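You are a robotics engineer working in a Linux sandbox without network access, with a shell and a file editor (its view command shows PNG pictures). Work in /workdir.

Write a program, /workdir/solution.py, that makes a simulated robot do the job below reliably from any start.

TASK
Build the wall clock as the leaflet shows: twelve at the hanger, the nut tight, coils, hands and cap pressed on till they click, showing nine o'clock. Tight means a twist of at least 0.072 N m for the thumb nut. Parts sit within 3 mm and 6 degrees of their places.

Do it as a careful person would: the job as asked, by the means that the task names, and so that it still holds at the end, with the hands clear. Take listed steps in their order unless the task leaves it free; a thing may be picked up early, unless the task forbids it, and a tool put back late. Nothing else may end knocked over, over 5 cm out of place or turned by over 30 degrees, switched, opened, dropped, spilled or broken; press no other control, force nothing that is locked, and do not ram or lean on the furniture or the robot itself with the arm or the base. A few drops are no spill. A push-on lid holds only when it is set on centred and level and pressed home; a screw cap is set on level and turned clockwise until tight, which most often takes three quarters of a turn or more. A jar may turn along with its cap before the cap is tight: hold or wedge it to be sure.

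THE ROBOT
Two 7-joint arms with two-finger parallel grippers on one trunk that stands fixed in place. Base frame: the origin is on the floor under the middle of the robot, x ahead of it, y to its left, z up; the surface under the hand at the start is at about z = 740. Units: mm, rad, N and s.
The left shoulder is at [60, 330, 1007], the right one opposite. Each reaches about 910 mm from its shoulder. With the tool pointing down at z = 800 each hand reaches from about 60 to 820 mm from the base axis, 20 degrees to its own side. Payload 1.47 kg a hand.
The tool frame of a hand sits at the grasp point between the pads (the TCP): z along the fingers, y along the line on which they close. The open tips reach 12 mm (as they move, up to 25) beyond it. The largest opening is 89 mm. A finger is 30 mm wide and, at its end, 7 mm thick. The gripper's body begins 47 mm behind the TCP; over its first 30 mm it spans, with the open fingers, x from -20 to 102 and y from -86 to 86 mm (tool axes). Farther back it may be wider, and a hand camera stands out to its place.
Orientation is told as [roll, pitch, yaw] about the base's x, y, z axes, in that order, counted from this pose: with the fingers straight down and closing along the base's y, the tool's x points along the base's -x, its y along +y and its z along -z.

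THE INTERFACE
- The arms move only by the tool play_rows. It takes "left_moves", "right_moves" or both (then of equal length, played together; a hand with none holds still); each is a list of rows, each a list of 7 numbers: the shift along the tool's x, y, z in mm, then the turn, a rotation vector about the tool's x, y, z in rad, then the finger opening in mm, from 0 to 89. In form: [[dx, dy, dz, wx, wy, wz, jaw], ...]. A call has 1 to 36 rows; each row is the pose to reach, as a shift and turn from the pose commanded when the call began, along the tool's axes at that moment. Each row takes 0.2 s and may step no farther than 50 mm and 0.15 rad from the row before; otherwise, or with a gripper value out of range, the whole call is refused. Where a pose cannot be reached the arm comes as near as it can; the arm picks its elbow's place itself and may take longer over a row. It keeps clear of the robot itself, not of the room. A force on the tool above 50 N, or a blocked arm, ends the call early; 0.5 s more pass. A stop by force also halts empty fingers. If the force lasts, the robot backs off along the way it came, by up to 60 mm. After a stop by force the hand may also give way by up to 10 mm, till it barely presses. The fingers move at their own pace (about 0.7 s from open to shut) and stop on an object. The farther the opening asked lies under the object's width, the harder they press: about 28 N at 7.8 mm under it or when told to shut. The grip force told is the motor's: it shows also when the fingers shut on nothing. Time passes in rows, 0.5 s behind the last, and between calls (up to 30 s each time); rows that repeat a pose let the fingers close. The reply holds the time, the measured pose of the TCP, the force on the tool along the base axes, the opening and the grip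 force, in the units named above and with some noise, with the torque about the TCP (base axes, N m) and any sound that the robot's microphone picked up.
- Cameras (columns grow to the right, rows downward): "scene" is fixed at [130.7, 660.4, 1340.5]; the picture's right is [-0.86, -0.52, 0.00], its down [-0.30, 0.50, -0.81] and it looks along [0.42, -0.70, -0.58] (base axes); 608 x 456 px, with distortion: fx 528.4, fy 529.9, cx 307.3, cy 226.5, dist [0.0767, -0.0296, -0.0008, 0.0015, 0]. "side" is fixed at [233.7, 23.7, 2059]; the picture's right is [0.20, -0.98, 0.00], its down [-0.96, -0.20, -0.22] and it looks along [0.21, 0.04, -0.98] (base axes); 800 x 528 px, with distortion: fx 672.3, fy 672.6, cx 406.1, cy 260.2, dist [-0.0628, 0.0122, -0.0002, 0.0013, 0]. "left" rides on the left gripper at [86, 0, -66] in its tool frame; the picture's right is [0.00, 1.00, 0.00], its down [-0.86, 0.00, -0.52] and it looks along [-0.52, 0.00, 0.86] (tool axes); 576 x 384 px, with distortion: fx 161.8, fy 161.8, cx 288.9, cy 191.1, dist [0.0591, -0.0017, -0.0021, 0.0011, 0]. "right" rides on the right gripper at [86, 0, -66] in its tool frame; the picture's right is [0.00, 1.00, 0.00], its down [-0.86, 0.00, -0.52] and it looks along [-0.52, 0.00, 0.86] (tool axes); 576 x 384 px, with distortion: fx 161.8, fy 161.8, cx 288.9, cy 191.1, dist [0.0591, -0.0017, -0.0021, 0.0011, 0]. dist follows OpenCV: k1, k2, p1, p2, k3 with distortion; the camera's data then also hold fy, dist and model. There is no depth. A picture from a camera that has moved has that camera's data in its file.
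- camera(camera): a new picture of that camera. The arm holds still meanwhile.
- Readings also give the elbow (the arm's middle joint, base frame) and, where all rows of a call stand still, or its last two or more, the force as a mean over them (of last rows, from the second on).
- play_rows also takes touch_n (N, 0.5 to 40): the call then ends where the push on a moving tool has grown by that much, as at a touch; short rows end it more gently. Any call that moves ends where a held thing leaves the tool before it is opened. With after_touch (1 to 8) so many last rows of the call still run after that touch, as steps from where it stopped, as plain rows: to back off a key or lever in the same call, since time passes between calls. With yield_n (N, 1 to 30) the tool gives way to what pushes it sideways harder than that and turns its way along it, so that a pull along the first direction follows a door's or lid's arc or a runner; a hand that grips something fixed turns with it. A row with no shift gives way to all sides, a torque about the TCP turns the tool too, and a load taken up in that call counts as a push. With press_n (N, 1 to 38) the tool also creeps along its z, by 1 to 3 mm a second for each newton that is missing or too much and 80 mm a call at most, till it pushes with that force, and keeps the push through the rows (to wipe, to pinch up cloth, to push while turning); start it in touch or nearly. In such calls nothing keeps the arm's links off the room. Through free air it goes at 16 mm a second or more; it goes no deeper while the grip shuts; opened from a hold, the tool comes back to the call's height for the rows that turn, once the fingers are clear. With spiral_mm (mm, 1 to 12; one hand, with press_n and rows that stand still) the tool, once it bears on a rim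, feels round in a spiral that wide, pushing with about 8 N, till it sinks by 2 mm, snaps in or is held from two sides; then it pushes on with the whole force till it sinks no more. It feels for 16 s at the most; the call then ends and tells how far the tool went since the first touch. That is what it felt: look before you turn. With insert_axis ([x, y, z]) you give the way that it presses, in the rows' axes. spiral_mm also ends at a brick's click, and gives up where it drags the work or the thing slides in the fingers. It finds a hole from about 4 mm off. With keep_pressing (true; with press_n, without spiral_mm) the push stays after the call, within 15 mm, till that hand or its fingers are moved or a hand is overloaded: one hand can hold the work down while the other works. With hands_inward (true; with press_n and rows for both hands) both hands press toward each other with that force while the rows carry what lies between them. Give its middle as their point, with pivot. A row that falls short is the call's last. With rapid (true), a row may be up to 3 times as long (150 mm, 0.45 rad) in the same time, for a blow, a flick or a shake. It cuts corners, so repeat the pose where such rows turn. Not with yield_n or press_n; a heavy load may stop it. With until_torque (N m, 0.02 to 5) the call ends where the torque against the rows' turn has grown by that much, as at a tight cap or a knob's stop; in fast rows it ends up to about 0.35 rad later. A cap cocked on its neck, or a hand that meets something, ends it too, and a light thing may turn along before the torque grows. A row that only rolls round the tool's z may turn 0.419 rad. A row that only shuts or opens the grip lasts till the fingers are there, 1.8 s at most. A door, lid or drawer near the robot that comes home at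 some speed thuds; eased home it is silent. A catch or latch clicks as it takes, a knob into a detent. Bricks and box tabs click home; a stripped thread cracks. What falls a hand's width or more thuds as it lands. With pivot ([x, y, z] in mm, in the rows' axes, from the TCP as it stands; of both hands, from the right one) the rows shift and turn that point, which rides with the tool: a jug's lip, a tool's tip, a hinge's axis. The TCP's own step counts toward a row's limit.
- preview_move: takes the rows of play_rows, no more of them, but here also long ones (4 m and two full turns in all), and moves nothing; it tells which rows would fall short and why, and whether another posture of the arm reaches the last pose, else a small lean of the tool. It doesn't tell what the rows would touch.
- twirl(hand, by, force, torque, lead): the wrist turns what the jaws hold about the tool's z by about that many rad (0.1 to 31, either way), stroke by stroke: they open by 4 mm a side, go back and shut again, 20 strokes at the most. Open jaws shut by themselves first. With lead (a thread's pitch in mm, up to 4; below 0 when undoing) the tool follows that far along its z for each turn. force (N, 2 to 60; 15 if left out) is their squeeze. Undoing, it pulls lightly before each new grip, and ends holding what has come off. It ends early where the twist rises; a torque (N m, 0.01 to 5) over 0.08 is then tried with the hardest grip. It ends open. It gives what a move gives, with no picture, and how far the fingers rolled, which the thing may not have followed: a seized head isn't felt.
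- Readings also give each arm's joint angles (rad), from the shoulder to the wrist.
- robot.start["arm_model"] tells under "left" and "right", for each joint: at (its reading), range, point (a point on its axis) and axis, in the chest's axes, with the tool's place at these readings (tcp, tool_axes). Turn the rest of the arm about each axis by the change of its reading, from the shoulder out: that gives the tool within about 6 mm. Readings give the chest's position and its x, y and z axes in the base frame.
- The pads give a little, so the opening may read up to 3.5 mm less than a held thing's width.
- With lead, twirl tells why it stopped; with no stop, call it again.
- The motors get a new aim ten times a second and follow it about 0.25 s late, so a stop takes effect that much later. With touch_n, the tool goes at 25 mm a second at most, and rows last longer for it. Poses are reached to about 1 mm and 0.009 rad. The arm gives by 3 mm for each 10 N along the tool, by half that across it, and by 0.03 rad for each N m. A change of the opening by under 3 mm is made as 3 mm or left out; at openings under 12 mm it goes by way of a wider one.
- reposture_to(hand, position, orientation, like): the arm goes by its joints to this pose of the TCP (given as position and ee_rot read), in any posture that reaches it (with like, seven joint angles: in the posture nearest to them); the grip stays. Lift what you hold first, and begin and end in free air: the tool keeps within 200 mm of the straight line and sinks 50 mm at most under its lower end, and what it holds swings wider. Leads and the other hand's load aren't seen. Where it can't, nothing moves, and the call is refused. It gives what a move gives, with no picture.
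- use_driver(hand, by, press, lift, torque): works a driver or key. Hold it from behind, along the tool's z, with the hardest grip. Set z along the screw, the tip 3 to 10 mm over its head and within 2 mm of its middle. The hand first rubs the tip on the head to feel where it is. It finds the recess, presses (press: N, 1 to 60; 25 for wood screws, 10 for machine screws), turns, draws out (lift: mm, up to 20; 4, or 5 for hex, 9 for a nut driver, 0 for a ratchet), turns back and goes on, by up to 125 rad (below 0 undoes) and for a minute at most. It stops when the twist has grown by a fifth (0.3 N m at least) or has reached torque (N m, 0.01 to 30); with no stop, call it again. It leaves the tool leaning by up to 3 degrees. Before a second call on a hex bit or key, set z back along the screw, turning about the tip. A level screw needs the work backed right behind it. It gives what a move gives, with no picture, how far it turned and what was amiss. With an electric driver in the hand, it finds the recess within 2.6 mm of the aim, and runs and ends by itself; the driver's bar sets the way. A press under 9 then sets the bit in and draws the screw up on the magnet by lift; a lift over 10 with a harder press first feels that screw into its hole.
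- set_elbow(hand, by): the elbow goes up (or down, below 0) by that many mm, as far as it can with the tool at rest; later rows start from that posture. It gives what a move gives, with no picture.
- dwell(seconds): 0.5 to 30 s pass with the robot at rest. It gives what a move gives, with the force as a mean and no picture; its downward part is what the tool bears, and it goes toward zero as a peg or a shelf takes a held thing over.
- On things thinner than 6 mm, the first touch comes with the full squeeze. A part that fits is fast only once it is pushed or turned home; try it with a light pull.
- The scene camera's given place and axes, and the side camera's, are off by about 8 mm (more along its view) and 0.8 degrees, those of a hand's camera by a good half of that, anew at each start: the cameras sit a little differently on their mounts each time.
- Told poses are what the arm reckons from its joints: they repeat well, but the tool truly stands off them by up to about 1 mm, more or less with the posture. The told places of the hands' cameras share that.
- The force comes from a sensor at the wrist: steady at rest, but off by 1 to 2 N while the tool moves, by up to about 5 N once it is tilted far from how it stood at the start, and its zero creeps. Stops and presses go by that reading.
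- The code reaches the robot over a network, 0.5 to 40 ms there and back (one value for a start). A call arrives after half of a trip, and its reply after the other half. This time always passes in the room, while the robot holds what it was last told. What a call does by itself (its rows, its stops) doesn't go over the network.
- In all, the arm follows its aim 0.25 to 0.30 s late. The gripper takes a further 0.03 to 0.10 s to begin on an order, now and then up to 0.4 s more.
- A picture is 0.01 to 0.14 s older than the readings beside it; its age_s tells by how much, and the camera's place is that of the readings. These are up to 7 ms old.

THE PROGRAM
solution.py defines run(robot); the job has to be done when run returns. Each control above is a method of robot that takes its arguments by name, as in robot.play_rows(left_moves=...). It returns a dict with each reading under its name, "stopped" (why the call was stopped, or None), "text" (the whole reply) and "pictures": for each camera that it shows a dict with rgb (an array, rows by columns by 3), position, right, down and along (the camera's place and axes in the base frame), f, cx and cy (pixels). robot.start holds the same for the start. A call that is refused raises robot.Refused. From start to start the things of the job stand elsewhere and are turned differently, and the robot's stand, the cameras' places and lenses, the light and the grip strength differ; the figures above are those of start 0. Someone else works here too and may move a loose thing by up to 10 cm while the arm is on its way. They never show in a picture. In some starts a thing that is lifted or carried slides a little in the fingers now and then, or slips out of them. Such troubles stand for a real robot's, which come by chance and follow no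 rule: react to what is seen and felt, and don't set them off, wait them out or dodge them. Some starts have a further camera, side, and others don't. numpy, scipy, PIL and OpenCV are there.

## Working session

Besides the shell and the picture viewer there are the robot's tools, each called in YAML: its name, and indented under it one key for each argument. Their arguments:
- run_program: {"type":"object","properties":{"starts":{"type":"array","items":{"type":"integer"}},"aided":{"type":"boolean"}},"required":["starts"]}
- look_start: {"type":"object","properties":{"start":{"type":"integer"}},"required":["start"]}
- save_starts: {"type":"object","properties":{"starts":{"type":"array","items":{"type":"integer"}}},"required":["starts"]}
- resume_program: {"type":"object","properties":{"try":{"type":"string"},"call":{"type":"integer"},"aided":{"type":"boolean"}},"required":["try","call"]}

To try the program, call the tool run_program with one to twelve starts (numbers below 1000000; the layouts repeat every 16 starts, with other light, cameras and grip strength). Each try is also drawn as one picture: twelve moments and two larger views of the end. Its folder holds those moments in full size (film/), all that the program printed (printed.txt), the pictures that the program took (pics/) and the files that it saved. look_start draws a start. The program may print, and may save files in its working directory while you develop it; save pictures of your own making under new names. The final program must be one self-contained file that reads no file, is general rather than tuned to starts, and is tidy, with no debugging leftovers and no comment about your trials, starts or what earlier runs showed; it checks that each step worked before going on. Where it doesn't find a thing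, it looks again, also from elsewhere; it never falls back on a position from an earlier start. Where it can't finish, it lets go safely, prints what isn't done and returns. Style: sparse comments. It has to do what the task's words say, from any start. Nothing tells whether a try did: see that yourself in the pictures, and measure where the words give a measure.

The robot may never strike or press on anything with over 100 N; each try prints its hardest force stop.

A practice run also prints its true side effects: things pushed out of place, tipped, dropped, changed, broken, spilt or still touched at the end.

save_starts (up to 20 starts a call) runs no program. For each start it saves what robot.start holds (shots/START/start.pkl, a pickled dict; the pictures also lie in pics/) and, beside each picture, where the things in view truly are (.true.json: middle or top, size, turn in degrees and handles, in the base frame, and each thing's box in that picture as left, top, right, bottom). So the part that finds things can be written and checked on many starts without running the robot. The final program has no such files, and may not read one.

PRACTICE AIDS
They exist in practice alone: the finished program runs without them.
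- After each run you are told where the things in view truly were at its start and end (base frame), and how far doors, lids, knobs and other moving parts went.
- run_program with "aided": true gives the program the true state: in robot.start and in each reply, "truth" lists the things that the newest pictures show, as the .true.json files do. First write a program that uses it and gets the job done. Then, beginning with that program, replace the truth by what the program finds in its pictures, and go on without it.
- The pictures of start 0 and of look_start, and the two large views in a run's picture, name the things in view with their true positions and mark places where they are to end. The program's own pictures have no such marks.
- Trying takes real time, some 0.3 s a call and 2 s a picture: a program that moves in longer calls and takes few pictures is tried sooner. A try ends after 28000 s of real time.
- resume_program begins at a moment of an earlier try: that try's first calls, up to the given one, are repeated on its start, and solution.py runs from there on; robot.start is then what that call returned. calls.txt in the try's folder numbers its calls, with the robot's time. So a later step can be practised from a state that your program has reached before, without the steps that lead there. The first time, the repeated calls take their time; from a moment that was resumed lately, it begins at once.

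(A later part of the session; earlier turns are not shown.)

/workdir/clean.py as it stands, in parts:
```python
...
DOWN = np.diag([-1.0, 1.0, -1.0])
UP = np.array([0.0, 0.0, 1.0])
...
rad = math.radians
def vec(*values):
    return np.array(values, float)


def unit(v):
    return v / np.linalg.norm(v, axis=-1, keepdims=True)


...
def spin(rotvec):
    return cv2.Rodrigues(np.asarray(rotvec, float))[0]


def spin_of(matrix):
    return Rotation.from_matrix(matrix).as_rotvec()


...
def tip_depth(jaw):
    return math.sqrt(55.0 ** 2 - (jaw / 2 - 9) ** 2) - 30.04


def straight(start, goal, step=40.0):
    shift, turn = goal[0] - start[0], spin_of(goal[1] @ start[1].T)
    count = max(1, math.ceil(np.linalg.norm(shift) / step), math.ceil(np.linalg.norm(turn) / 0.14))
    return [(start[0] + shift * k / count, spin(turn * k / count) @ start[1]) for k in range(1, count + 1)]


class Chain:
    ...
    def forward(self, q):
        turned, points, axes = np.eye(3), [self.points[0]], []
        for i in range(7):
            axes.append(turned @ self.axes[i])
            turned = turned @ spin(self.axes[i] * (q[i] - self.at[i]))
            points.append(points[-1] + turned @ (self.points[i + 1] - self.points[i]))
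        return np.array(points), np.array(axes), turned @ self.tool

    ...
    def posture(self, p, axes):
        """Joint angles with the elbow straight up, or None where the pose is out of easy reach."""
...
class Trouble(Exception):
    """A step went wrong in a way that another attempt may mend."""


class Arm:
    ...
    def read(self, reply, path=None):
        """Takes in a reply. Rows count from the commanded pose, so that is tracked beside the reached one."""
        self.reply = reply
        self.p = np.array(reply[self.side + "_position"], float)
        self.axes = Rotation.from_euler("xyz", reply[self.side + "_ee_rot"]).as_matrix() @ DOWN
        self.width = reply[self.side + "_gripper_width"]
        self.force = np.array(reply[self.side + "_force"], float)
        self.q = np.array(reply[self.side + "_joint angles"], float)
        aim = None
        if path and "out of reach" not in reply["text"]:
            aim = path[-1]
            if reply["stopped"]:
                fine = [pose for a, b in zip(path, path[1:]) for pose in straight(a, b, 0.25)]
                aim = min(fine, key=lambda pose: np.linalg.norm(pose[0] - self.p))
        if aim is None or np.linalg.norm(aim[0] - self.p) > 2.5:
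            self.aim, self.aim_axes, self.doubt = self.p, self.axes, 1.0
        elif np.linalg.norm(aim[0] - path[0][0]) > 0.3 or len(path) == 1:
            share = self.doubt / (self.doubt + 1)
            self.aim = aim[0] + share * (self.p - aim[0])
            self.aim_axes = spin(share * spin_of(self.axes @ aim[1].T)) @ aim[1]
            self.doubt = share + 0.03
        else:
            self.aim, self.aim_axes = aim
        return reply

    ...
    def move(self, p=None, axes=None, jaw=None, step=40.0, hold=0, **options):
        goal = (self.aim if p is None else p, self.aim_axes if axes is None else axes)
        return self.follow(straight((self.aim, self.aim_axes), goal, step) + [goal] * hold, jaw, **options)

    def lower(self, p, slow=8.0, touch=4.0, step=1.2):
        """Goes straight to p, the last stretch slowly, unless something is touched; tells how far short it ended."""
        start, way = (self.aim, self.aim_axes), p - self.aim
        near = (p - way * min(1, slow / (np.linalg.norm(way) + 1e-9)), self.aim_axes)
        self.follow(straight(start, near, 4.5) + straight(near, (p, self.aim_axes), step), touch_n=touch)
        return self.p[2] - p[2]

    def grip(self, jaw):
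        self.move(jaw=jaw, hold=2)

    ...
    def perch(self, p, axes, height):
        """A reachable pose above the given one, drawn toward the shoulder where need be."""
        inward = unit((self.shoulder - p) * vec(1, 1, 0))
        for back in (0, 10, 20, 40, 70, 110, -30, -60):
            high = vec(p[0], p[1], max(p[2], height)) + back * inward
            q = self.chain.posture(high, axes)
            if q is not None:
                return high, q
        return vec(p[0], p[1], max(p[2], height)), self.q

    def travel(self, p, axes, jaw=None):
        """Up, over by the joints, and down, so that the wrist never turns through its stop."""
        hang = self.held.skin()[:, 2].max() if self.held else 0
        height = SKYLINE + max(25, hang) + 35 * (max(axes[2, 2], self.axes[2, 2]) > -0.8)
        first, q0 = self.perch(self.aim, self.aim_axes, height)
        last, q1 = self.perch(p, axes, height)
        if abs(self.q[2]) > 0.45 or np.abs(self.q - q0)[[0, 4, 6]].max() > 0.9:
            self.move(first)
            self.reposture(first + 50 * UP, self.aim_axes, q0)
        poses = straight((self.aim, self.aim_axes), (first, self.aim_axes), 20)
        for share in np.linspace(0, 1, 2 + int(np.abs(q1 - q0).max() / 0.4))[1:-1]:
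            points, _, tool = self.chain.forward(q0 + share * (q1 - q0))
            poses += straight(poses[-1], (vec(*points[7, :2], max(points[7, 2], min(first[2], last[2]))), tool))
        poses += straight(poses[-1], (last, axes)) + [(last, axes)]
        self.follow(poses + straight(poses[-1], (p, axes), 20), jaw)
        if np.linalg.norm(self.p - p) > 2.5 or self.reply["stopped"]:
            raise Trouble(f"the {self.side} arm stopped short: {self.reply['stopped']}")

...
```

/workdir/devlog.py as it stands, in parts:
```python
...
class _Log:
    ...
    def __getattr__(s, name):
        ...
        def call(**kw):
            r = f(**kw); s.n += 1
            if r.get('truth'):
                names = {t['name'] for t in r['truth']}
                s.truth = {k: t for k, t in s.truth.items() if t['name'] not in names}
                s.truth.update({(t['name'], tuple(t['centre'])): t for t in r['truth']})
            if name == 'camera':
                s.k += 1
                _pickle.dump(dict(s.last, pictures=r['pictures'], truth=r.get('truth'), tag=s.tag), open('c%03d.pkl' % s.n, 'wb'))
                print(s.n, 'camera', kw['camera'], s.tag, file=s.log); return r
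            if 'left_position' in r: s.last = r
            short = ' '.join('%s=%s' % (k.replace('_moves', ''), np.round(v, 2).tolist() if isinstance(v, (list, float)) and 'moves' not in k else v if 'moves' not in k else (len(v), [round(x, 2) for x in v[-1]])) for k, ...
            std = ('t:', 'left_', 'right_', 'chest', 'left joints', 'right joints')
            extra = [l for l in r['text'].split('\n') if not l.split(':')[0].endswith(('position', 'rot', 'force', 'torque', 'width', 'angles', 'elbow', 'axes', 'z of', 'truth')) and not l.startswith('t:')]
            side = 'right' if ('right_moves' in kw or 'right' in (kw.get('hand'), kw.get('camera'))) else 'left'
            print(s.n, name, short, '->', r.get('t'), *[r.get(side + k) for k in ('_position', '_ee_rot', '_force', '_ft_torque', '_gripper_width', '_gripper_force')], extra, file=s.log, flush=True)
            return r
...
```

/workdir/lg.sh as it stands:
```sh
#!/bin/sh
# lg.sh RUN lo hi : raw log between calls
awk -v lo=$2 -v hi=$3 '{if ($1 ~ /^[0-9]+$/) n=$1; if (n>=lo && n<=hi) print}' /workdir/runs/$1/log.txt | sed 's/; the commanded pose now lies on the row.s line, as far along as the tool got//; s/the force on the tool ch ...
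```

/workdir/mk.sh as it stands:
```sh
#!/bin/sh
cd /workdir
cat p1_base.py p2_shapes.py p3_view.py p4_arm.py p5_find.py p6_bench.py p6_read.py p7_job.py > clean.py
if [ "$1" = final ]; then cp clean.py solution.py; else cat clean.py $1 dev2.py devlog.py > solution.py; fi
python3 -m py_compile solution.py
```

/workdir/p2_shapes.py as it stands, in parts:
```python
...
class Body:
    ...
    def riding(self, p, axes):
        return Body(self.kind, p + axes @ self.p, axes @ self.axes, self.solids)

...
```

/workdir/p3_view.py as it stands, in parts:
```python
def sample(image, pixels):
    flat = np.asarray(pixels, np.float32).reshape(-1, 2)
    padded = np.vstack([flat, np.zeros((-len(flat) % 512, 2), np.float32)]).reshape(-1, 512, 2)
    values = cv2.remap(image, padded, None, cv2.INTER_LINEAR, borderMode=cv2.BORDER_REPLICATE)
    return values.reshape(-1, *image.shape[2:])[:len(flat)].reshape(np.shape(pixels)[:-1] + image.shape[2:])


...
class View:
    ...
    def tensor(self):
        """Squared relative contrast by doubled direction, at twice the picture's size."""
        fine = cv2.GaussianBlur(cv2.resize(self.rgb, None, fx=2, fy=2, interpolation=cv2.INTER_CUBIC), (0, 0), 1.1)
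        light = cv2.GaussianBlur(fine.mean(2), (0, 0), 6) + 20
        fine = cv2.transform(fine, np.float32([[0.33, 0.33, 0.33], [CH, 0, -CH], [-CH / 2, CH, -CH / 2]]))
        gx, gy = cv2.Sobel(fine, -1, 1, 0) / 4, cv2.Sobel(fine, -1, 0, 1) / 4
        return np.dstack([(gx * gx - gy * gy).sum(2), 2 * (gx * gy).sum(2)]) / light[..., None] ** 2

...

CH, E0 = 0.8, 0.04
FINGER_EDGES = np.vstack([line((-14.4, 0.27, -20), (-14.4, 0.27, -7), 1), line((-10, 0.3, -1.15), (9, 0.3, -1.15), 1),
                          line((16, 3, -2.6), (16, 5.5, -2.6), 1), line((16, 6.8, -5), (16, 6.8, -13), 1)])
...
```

View /workdir/v/a.png

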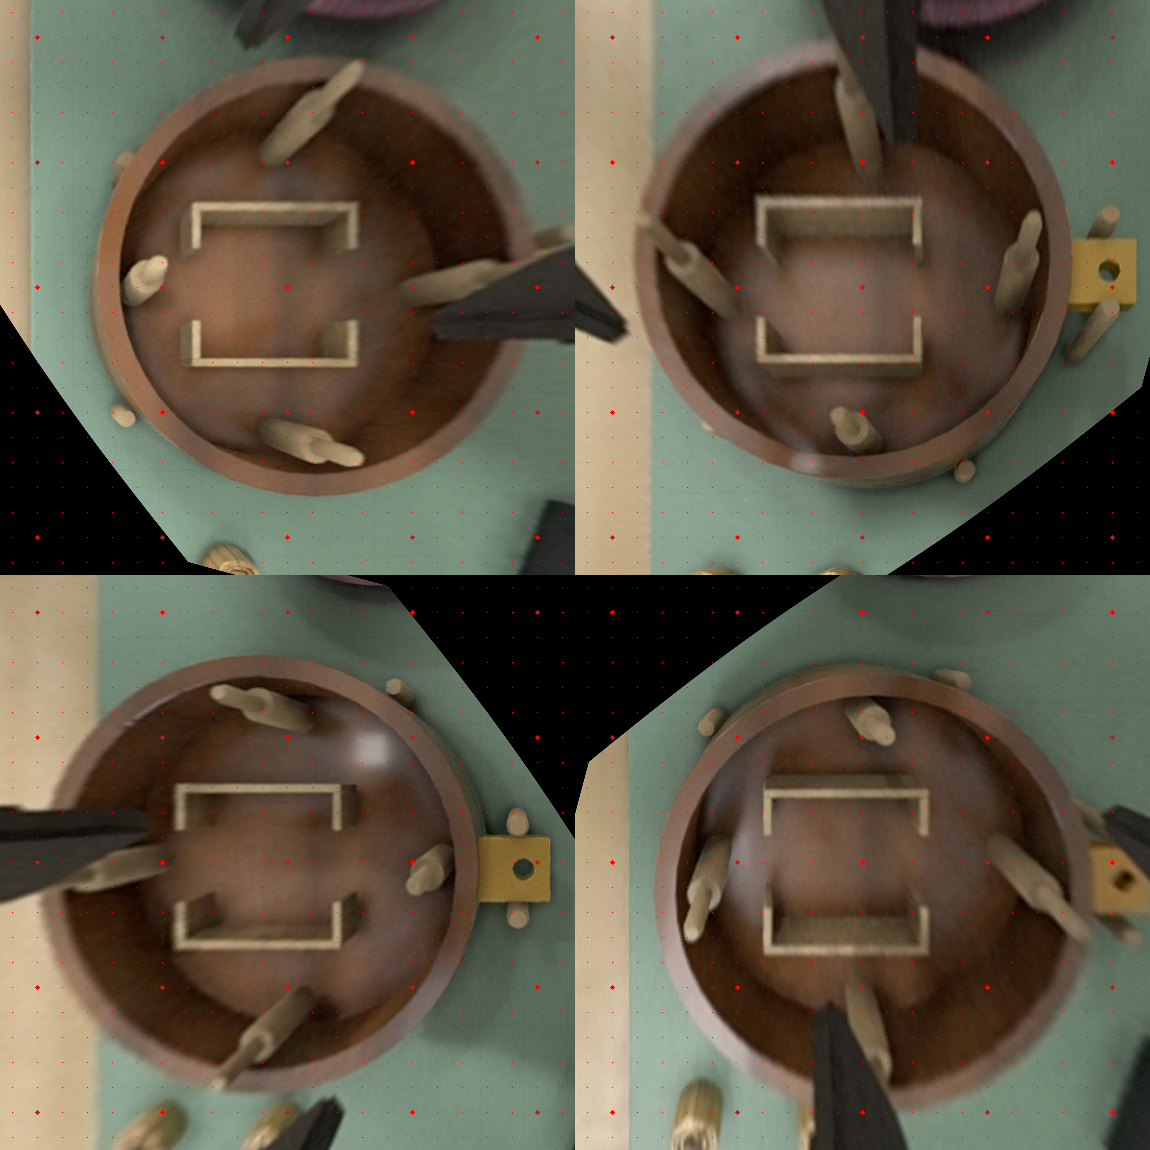

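```bash
cd /workdir
cat > e5.py <<'E'


def run(robot):
    a = Arm(robot, "left"); a.jaw = 0
    way = unit(0.38 * unit((a.shoulder - a.p) * vec(1, 1, 0)) - UP)
    for f in (12, 22):
        try:
            r = a.move(hold=4, press_n=f, insert_axis=(a.axes.T @ way).tolist())
            print(f, a.p, a.force, r["text"][-200:])
        except robot.Refused as e:
            print("refused", e); break
    a.grip(a.width + 6); print(a.p, a.force)
    a.move(a.aim + 20 * UP, step=8); print(a.p, a.force)
    a.grip(10.5)
    tip = tip_depth(10.5)
    print(a.lower(vec(*a.aim[:2], 786 + tip), 20, 3), a.p[2] - tip, a.force, a.width)
    r = a.move(hold=4, press_n=28, insert_axis=(a.axes.T @ way).tolist()); print(a.p, a.p[2] - tip, a.force, r["text"][-100:])
    a.move(a.aim + 20 * UP, step=8); print(a.p, a.force)
E
./mk.sh e5.py
```

```text
(no output)
```

resume_program:
  try: "016_start2"
  call: 173
  aided: true

```text
start 2: the program ran to its end; ended at 382 s after 8 calls; force stops 0; side effects: ck coil2 is still touched; picture: runs/017_start2/film.png
truly, at the start (base frame, mm): clock movement middle [707.0, -38.0, 776.0], turned 69.0 degrees; pink clock face middle [593.0, 285.0, 768.0], turned -140.0 degrees; hour coil middle [488.0, -35.0, 760.0], turned -90.0 degrees; hour coil middle [458.0, -90.0, 760.0], turned 149.0 degrees; hour coil middle [543.0, -35.0, 760.0], turned -90.0 degrees; hour coil middle [543.0, -95.0, 760.0], turned -90.0 degrees; thumb nut middle [543.0, -155.0, 756.0], turned -90.0 degrees; hour hand middle [669.0, -134.0, 755.0], turned 19.0 degrees; minute hand middle [587.0, -193.0, 754.0], turned -15.0 degrees; pearl cap middle [441.0, -169.0, 746.0], turned 109.0 degrees; clock case middle [571.0, 90.0,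 769.0], turned -90.0 degrees; green work board middle [593.0, 90.0, 757.0], turned -90.0 degrees
truly, at the end (base frame, mm): clock movement middle [547.0, 94.0, 785.0], turned -92.0 degrees; pink clock face middle [555.0, 94.0, 783.0], turned -91.0 degrees; hour coil middle [486.0, -33.0, 760.0], turned -90.0 degrees; hour coil middle [615.0, 93.0, 789.0], turned -162.0 degrees; hour coil middle [541.0, -33.0, 760.0], turned -90.0 degrees; hour coil middle [541.0, -93.0, 760.0], turned -90.0 degrees; thumb nut middle [541.0, -153.0, 756.0], turned -90.0 degrees; hour hand middle [668.0, -132.0, 755.0], turned 19.0 degrees; minute hand middle [586.0, -192.0, 754.0], turned -14.0 degrees; pearl cap middle [441.0, -169.0, 746.0], turned 109.0 degrees; green work board middle [590.0, 92.0, 757.0], turned -90.0 degrees; clock case middle [568.0, 94.0, 770.0], turned -91.0 degrees; clock leaflet middle [867.0, 98.0, 873.0], turned -92.0 degrees
#1 12 [611.1  90.1 808.8] [-0.5  0.3 12.2] bow: [-127.8, -304.0, 1237.3]
left joints allow a turn about the tool's z of: [3.84, -3.142]
chest position: [-0.2, -0.0, 1007.0]
chest axes: [[1.0, 0.0, 0.0003], [0.0, 1.0, 0.0], [-0.0003, 0.0, 1.0]]
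#2 22 [610.3  90.4 805.9] [ 2.2 -1.2 21.4] 0, 1237.3]
left joints allow a turn about the tool's z of: [3.84, -3.316]
chest position: [-0.3, -0.1, 1007.0]
chest axes: [[1.0, 0.0, 0.0004], [0.0, 1.0, 0.0001], [-0.0004, -0.0001, 1.0]]
heard: snap
#3 [609.9  90.7 805.9] [-0.3 -0.3 -0.1]
#4 [604.   93.7 807.4] [-0.1 -0.3  0. ]
#6 -3.1320101691198943 782.8679898308801 [-0.4 -1.3 -0.2] 20.3
#7 [603.1  92.3 805.8] 780.96798983088 [-0.2 -1.9 25.3] : [-0.5, -0.1, 1007.0]
chest axes: [[1.0, 0.0, 0.0005], [0.0, 1.0, 0.0001], [-0.0005, -0.0001, 1.0]]
#8 [600.3  94.6 807. ] [ 8.1 -5.9 -0.3]
```

```bash
cd /workdir && ./lg.sh 015_start10 181 185 250; ./lg.sh 015_start10 276 281 250;  ./lg.sh 016_start2 112 117 250; cat runs/017_start2/log.txt | cut -c1-330
```

```text
181 left=(12, [-0.0, 0.03, 13.1, 0.0, 0.0, 0.0, 0.0]) touch_n=3.0 -> 380.8 [660.9, 141.2, 807.3] [-0.002, 0.004, 3.089] [-0.2, -0.3, 0.9] [0.0, -0.04, 0.0] 21.2 28.2 ["stopped in row 11 (left hand): TOUCH"]
   >>> lower short 3.1 foot [668.3 140.9 781.6] F [-0.2 -0.3  0.9] [0.0s]
   >>> ease_in off [-0.4 -0.2  1.6] [0.0s]
182 left=(5, [0.0, 0.0, 0.0, 0.0, 0.0, 0.0, 0.0]) press_n=22 -> 382.4 [662.4, 140.9, 805.1] [0.0, 0.003, 3.088] [-8.7, 2.3, 21.4] [0.05, 0.37, 0.0] 20.4 28.7 ['heard: snap']
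   >>> press_home True foot [669.8 140.5 779.4] [0.0s]
183 left=(3, [0.0, 0.0, 0.0, 0.0, 0.0, 0.0, 26.4]) -> 384.6 [662.4, 141.0, 805.1] [-0.002, 0.002, 3.089] [-0.1, 0.1, 0.4] [-0.04, -0.02, 0.0] 26.8 0.1 []
184 left=(4, [0.13, 0.0, -45.0, 0.0, 0.0, 0.0, 26.4]) -> 385.9 [661.4, 141.4, 835.9] [-0.002, 0.002, 3.089] [-0.3, 0.3, 0.3] [-0.06, -0.05, 0.0] 26.8 0.1 []
185 left=(20, [-80.42, 143.03, 46.45, 0.0, -0.0, -1.61, 89.0]) -> 390.8 [573.5, 3.2, 788.8] [-0.002, -0.001, -1.58] [0.3, -0.1, 0.5] [0.0, 0.03, 0.0] 88.4 0.0 []
276 left=(12, [-0.03, 0.0, 13.1, 0.0, 0.0, 0.0, 0.0]) touch_n=3.0 -> 579.4 [609.3, 87.7, 807.9] [-0.002, 0.004, 1.56] [0.0, 0.3, 1.2] [-0.07, -0.03, 0.0] 21.2 28.3 ["stopped in row 11 (left hand): TOUCH"]
   >>> lower short 3.0 foot [609.3  80.6 781.5] F [0.  0.3 1.2] [0.0s]
   >>> ease_in off [-0.2  0.1  1.5] [0.0s]
277 left=(5, [0.0, 0.0, 0.0, 0.0, 0.0, 0.0, 0.0]) press_n=22 -> 580.9 [611.1, 86.3, 805.0] [-0.005, 0.002, 1.56] [-8.4, 5.0, 24.6] [0.07, 0.46, 0.03] 20.4 27.5 []
278 left=(5, [0.0, 0.0, 0.0, 0.0, 0.0, 0.0, 0.0]) press_n=28 -> 582.5 [611.5, 86.2, 804.9] [-0.007, 0.005, 1.559] [-10.5, 5.0, 32.5] [0.59, 0.38, 0.02] 20.4 27.9 []
279 left=(5, [0.0, 0.0, 0.0, 0.0, 0.0, 0.0, 0.0]) press_n=35 -> 584.1 [612.0, 86.0, 804.8] [-0.007, 0.002, 1.56] [-13.4, 6.4, 37.0] [0.32, 0.47, 0.09] 20.4 27.5 []
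   >>> press_home False foot [612.1  78.9 778.4] [0.0s]
280 left=(4, [0.08, -0.28, -40.0, 0.0, 0.0, 0.0, 0.0]) -> 585.4 [609.8, 87.9, 822.1] [-0.004, 0.003, 1.56] [0.0, -0.2, 0.5] [0.02, -0.02, 0.0] 20.4 27.5 []
   >>> plan_laying [542.2  15.1 778.4] z_axis [ 0.  0. -1.] -> coil p[548.1  11.2 752. ] yaw -2.6 tilt 0 sc 0.00 | err [-60.9 -69.8 -46.8] T1 [0.0s]
281 left=(15, [73.48, 66.87, 23.62, -0.0, -0.0, -1.0, 0.0]) -> 589.1 [542.4, 14.5, 798.2] [0.002, -0.002, 2.562] [0.1, -0.2, 0.6] [0.02, -0.01, 0.01] 20.4 27.6 []
112 left=(15, [0.0, -0.02, 17.58, 0.0, 0.0, 0.0, 0.0]) touch_n=3.0 -> 233.7 [550.3, 90.1, 799.1] [0.0, 0.002, 3.119] [-0.7, -0.4, -0.2] [0.07, 0.03, 0.03] 56.0 27.8 ["stopped in row 10 (left hand): TOUCH"]
   >>> lower short 8.9 foot [557.5  89.9 767.4] F [-0.7 -0.4 -0.2] [0.0s]
113 left=(35, [0.12, -0.01, 0.01, 0.0, 0.0, 0.0, 0.0]) press_n=3.0 -> 241.2 [550.8, 90.4, 791.5] [0.002, 0.002, 3.112] [-0.3, -0.7, 2.4] [0.05, 0.04, 0.03] 56.0 27.5 []
114 left=(3, [-0.0, -0.0, 1.3, 0.0, 0.0, 0.0, 0.0]) touch_n=3.0 -> 242.4 [550.9, 90.4, 791.4] [0.002, 0.002, 3.11] [-1.0, -0.2, 4.3] [0.06, 0.07, 0.02] 56.0 27.9 []
   >>> lower short 1.2 foot [558.1  90.1 759.7] F [-1.  -0.2  4.3] [0.0s]
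   >>> ease_in off [-0.1  0.3 -0.3] [0.0s]
115 left=(3, [0.0, 0.0, 0.0, 0.0, 0.0, 0.0, 64.0]) -> 244.2 [550.9, 90.4, 791.5] [0.002, 0.002, 3.112] [0.0, -0.5, 0.0] [0.07, 0.01, 0.0] 64.1 0.0 []
116 left=(4, [0.09, 0.09, -45.0, 0.0, 0.0, 0.0, 64.0]) -> 245.6 [550.9, 90.4, 834.8] [0.003, 0.002, 3.112] [-0.3, -0.2, -0.4] [0.03, -0.04, 0.0] 64.1 0.0 []
117 left=(19, [13.2, 15.82, 6.52, -0.42, -0.29, -1.9, 89.0]) -> 250.0 [564.2, 74.0, 828.2] [-0.002, -0.434, -1.23] [-0.3, -0.5, -1.2] [0.01, -0.06, 0.04] 88.7 0.0 []
1 play_rows left=(5, [0.0, 0.0, 0.0, 0.0, 0.0, 0.0, 0]) press_n=12 insert_axis=[-0.34, -0.11, 0.93] -> 371.7 [611.1, 90.1, 808.8] [0.004, 0.017, 3.064] [-0.5, 0.3, 12.2] [-0.01, -0.1, 0.01] 20.3 27.3 []
2 play_rows left=(5, [0.0, 0.0, 0.0, 0.0, 0.0, 0.0, 0]) press_n=22 insert_axis=[-0.35, -0.12, 0.93] -> 373.2 [610.3, 90.4, 805.9] [0.003, 0.026, 3.065] [2.2, -1.2, 21.4] [0.11, 0.0, 0.0] 20.3 27.7 ['heard: snap']
3 play_rows left=(3, [0.0, 0.0, 0.0, 0.0, 0.0, 0.0, 26.3]) -> 375.2 [609.9, 90.7, 805.9] [0.002, 0.024, 3.065] [-0.3, -0.3, -0.1] [0.04, -0.02, 0.0] 26.5 0.0 []
4 play_rows left=(3, [0.52, 0.06, -19.99, 0.0, 0.0, 0.0, 26.3]) -> 376.4 [604.0, 93.7, 807.4] [0.002, 0.005, 3.065] [-0.1, -0.3, 0.0] [0.06, 0.0, 0.0] 26.8 0.0 []
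5 play_rows left=(3, [0.0, 0.0, 0.0, 0.0, 0.0, 0.0, 10.5]) -> 377.9 [603.6, 92.3, 807.7] [0.003, 0.005, 3.063] [-0.4, -2.8, -0.3] [0.0, -0.03, -0.02] 20.3 25.1 []
6 play_rows left=(4, [0.02, 0.01, -3.43, 0.0, 0.0, 0.0, 10.5]) touch_n=3 -> 379.4 [603.4, 92.3, 807.7] [0.002, 0.005, 3.065] [-0.4, -1.3, -0.2] [0.09, 0.01, -0.04] 20.3 25.5 ["stopped in row 4 (left hand): the force on the tool changed by as much as was asked; the commanded pose now lies on the row's line, as far along as the to
7 play_rows left=(5, [0.0, 0.0, 0.0, 0.0, 0.0, 0.0, 10.5]) press_n=28 insert_axis=[-0.34, -0.12, 0.93] -> 381.0 [603.1, 92.3, 805.8] [0.005, 0.03, 3.061] [-0.2, -1.9, 25.3] [0.16, 0.07, -0.04] 20.3 24.6 []
8 play_rows left=(3, [0.6, 0.1, -19.99, 0.0, 0.0, 0.0, 10.5]) -> 382.1 [600.3, 94.6, 807.0] [0.007, 0.016, 3.06] [8.1, -5.9, -0.3] [-0.13, -0.11, -0.05] 20.3 24.9 []
   >>> END
```

```bash
cd /workdir && mkdir -p old1 && cp p[1-7]_*.py dev2.py devlog.py old1/
cat > p4_arm.py <<'E'


TABLE, BOARD_TOP, LOOSE_TOP = 740.0, 752.0, 770.0
NAMES = {"movement": "movement", "face": "face", "dial": "face", "coil": "coil", "nut": "nut", "hour": "hour hand",
         "minute": "minute hand", "cap": "cap"}


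class Trouble(Exception):
    """A step went wrong in a way that another attempt may mend."""


class Unfinished(Exception):
    """The job can't go on."""


class Arm:
    def __init__(self, robot, side):
        self.robot, self.side = robot, side
        self.chain = Chain(robot.start, side)
        self.shoulder = self.chain.points[0]
        self.mount, self.finger_views = np.zeros(6), []
        self.jaw, self.held, self.held_width, self.clicked = 89.0, None, 0.0, False
        self.read(robot.start)

    def read(self, reply, path=None):
        """Takes in a reply. Rows count from the commanded pose, so that is tracked beside the reached one."""
        self.stopped, text = reply.get("stopped"), reply.get("text", "")
        self.clicked |= "snap" in text
        self.p = np.array(reply[self.side + "_position"], float)
        self.axes = Rotation.from_euler("xyz", reply[self.side + "_ee_rot"]).as_matrix() @ DOWN
        self.width = reply[self.side + "_gripper_width"]
        self.force = np.array(reply[self.side + "_force"], float)
        self.q = np.array(reply[self.side + "_joint angles"], float)
        aim = None
        if path and "out of reach" not in text and "now the measured" not in text:
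            aim = path[-1]
            if self.stopped:
                fine = [pose for a, b in zip(path, path[1:]) for pose in straight(a, b, 0.25)]
                aim = min(fine, key=lambda pose: np.linalg.norm(pose[0] - self.p))
        if aim is None or np.linalg.norm(aim[0] - self.p) > 2.5:
            self.aim, self.aim_axes, self.doubt = self.p, self.axes, 1.0
        elif np.linalg.norm(aim[0] - path[0][0]) > 0.3 or len(path) == 1:
            share = self.doubt / (self.doubt + 1)
            self.aim = aim[0] + share * (self.p - aim[0])
            self.aim_axes = spin(share * spin_of(self.axes @ aim[1].T)) @ aim[1]
            self.doubt = share + 0.03
        else:
            self.aim, self.aim_axes = aim
        if self.held and (self.width < self.held_width - 2.5 or "left the tool" in text):
            raise Trouble(f"the {NAMES[self.held.kind]} slipped in the fingers")
        return text

    def play(self, poses, jaw=None, **options):
        self.jaw = self.jaw if jaw is None else float(np.clip(jaw, 0, 89))
        rows = [[*map(float, self.aim_axes.T @ (p - self.aim)), *map(float, spin_of(self.aim_axes.T @ axes)), self.jaw]
                for p, axes in poses]
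        path = None if "press_n" in options else [(self.aim, self.aim_axes)] + poses
        self.read(self.robot.play_rows(**{self.side + "_moves": rows}, **options), path)

    def follow(self, poses, jaw=None, **options):
        while poses:
            turns = [np.linalg.norm(spin_of(self.aim_axes.T @ axes)) for _, axes in poses[:36]]
            count = next((k for k, turn in enumerate(turns) if turn > 2.8), len(turns))
            self.play(poses[:count], jaw, **options)
            if self.stopped or count == len(poses):
                return
            poses = straight((self.aim, self.aim_axes), poses[count]) + poses[count + 1:]

    def move(self, p=None, axes=None, jaw=None, step=40.0, hold=0, **options):
        goal = (self.aim if p is None else p, self.aim_axes if axes is None else axes)
        self.follow(straight((self.aim, self.aim_axes), goal, step) + [goal] * hold, jaw, **options)

    def lower(self, p, slow=8.0, touch=4.0, step=1.2):
        """Goes straight to p, the last stretch slowly, unless something is touched; tells how far short it ended."""
        start, way = (self.aim, self.aim_axes), p - self.aim
        near = (p - way * min(1, slow / (np.linalg.norm(way) + 1e-9)), self.aim_axes)
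        self.follow(straight(start, near, 4.5) + straight(near, (p, self.aim_axes), step), touch_n=touch)
        return self.p[2] - p[2]

    def press(self, force):
        """Pushes down and eases off again, aiming a little toward the shoulder because the loaded arm stretches out."""
        way = self.aim_axes.T @ unit(0.36 * unit((self.shoulder - self.p) * vec(1, 1, 0)) - UP)
        self.move(hold=5, press_n=force, insert_axis=way.tolist())
        self.move(hold=7, press_n=1.0, insert_axis=way.tolist())

    def grip(self, jaw):
        self.move(jaw=jaw, hold=2)

    @property
    def carried(self):
        return self.held.riding(self.p, self.axes)

    def perch(self, p, axes, height):
        """A reachable pose above the given one, drawn toward the shoulder where need be."""
        inward = unit((self.shoulder - p) * vec(1, 1, 0))
        for back in (0, 10, 20, 40, 70, 110, -30, -60):
            high = vec(p[0], p[1], max(p[2], height)) + back * inward
            q = self.chain.posture(high, axes)
            if q is not None:
                return high, q
        return vec(p[0], p[1], max(p[2], height)), self.q

    def travel(self, p, axes, peaks, jaw=None):
        """Up, over by the joints so that the wrist never turns through its stop, and down; a load is kept low."""
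        slant = math.acos(np.clip(-max(axes[2, 2], self.axes[2, 2]), -1, 1))
        spread, hang, step = math.inf, 36.0, 40.0
        if self.held:
            skin = self.held.skin()
            extent = np.linalg.norm(skin[:, :2], axis=1).max()
            hang, step = max(25, skin[:, 2].max()) + 8 + extent * (0.15 + math.sin(slant)), 20.0
            spread = 55 + extent if slant < rad(20) else spread

        def level(place):
            near = np.linalg.norm((peaks - place)[:, :2], axis=1) < spread
            return peaks[near, 2].max(initial=LOOSE_TOP) + hang + 25 * (slant > rad(36))

        first, q0 = self.perch(self.aim, self.aim_axes, level(self.aim))
        last, q1 = self.perch(p, axes, level(p))
        if abs(self.q[2]) > 0.45 or np.abs(self.q - q0)[[0, 4, 6]].max() > 0.9:
            self.move(first, step=20)
            first = first + 50 * UP
            self.reposture(first, self.aim_axes, q0)
        poses = straight((self.aim, self.aim_axes), (first, self.aim_axes), 20)
        count = max(np.abs(q1 - q0).max() / 0.4, np.linalg.norm(last - first) / (step - 2))
        for share in np.linspace(0, 1, 2 + int(count))[1:-1]:
            points, _, tool = self.chain.forward(q0 + share * (q1 - q0))
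            poses += straight(poses[-1], (vec(*points[7, :2], max(points[7, 2], level(points[7]))), tool), step)
        poses += straight(poses[-1], (last, axes), step) + [(last, axes)]
        self.follow(poses + straight(poses[-1], (p, axes), 20), jaw)
        if not self.stopped and 2.5 < np.linalg.norm(self.p - p) < 25:
            self.move(p, axes, step=10, touch_n=6.0)
        if np.linalg.norm(self.p - p) > 4:
            raise Trouble(f"the {self.side} arm stopped short")

    def reposture(self, p, axes, q):
        angles = Rotation.from_matrix(axes @ DOWN).as_euler("xyz")
        reply = self.robot.reposture_to(hand=self.side, position=p.tolist(), orientation=angles.tolist(), like=q.tolist())
        self.doubt = 0.2
        self.read(reply, [(p, axes)])

    def look(self):
        reply = self.robot.camera(camera=self.side)
        self.clicked |= "snap" in reply.get("text", "")
        return View(reply["pictures"][self.side], self.p, self.axes, self.width, self.mount)
E
python3 - <<'E'
import re
s=open('p3_view.py').read()
s=s.replace('CH, E0 = 0.8, 0.04\n','')
s=s.replace('def sample(image, pixels):','FAINT = 0.04\nTINTS = np.float32([[0.33, 0.33, 0.33], [0.8, 0, -0.8], [-0.4, 0.8, -0.4]])\n\n\ndef sample(image, pixels):',1)
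s=s.replace('np.float32([[0.33, 0.33, 0.33], [CH, 0, -CH], [-CH / 2, CH, -CH / 2]])','TINTS').replace('E0','FAINT')
open('p3_view.py','w').write(s)
E
grep -n "FAINT\|TINTS" p3_view.py; head -c 200 p3_view.py; tail -c 300 p2_shapes.py | cat -A | tail -4
```

```text
1:FAINT = 0.04
2:TINTS = np.float32([[0.33, 0.33, 0.33], [0.8, 0, -0.8], [-0.4, 0.8, -0.4]])
68:        fine = cv2.transform(fine, TINTS)
75:        return cv2.resize(cv2.GaussianBlur(self.tensor / (size + 4 * FAINT ** 2), (0, 0), 1.5), None, fx=0.5, fy=0.5)
95:        clear = peak * middle ** 2 / (middle ** 2 + FAINT ** 2)
FAINT = 0.04
TINTS = np.float32([[0.33, 0.33, 0.33], [0.8, 0, -0.8], [-0.4, 0.8, -0.4]])


def sample(image, pixels):
    flat = np.asarray(pixels, np.float32).reshape(-1, 2)
    padded = np.vstack([fMIDDLES = {"movement": vec(-8, 0, 8), "coil": vec(0, 0, 5), "nut": vec(0, 0, 4), "hour": vec(7, 0, 3),$
           "minute": vec(14, 0, 3), "cap": vec(0, 0, 5)}$
$
$
```

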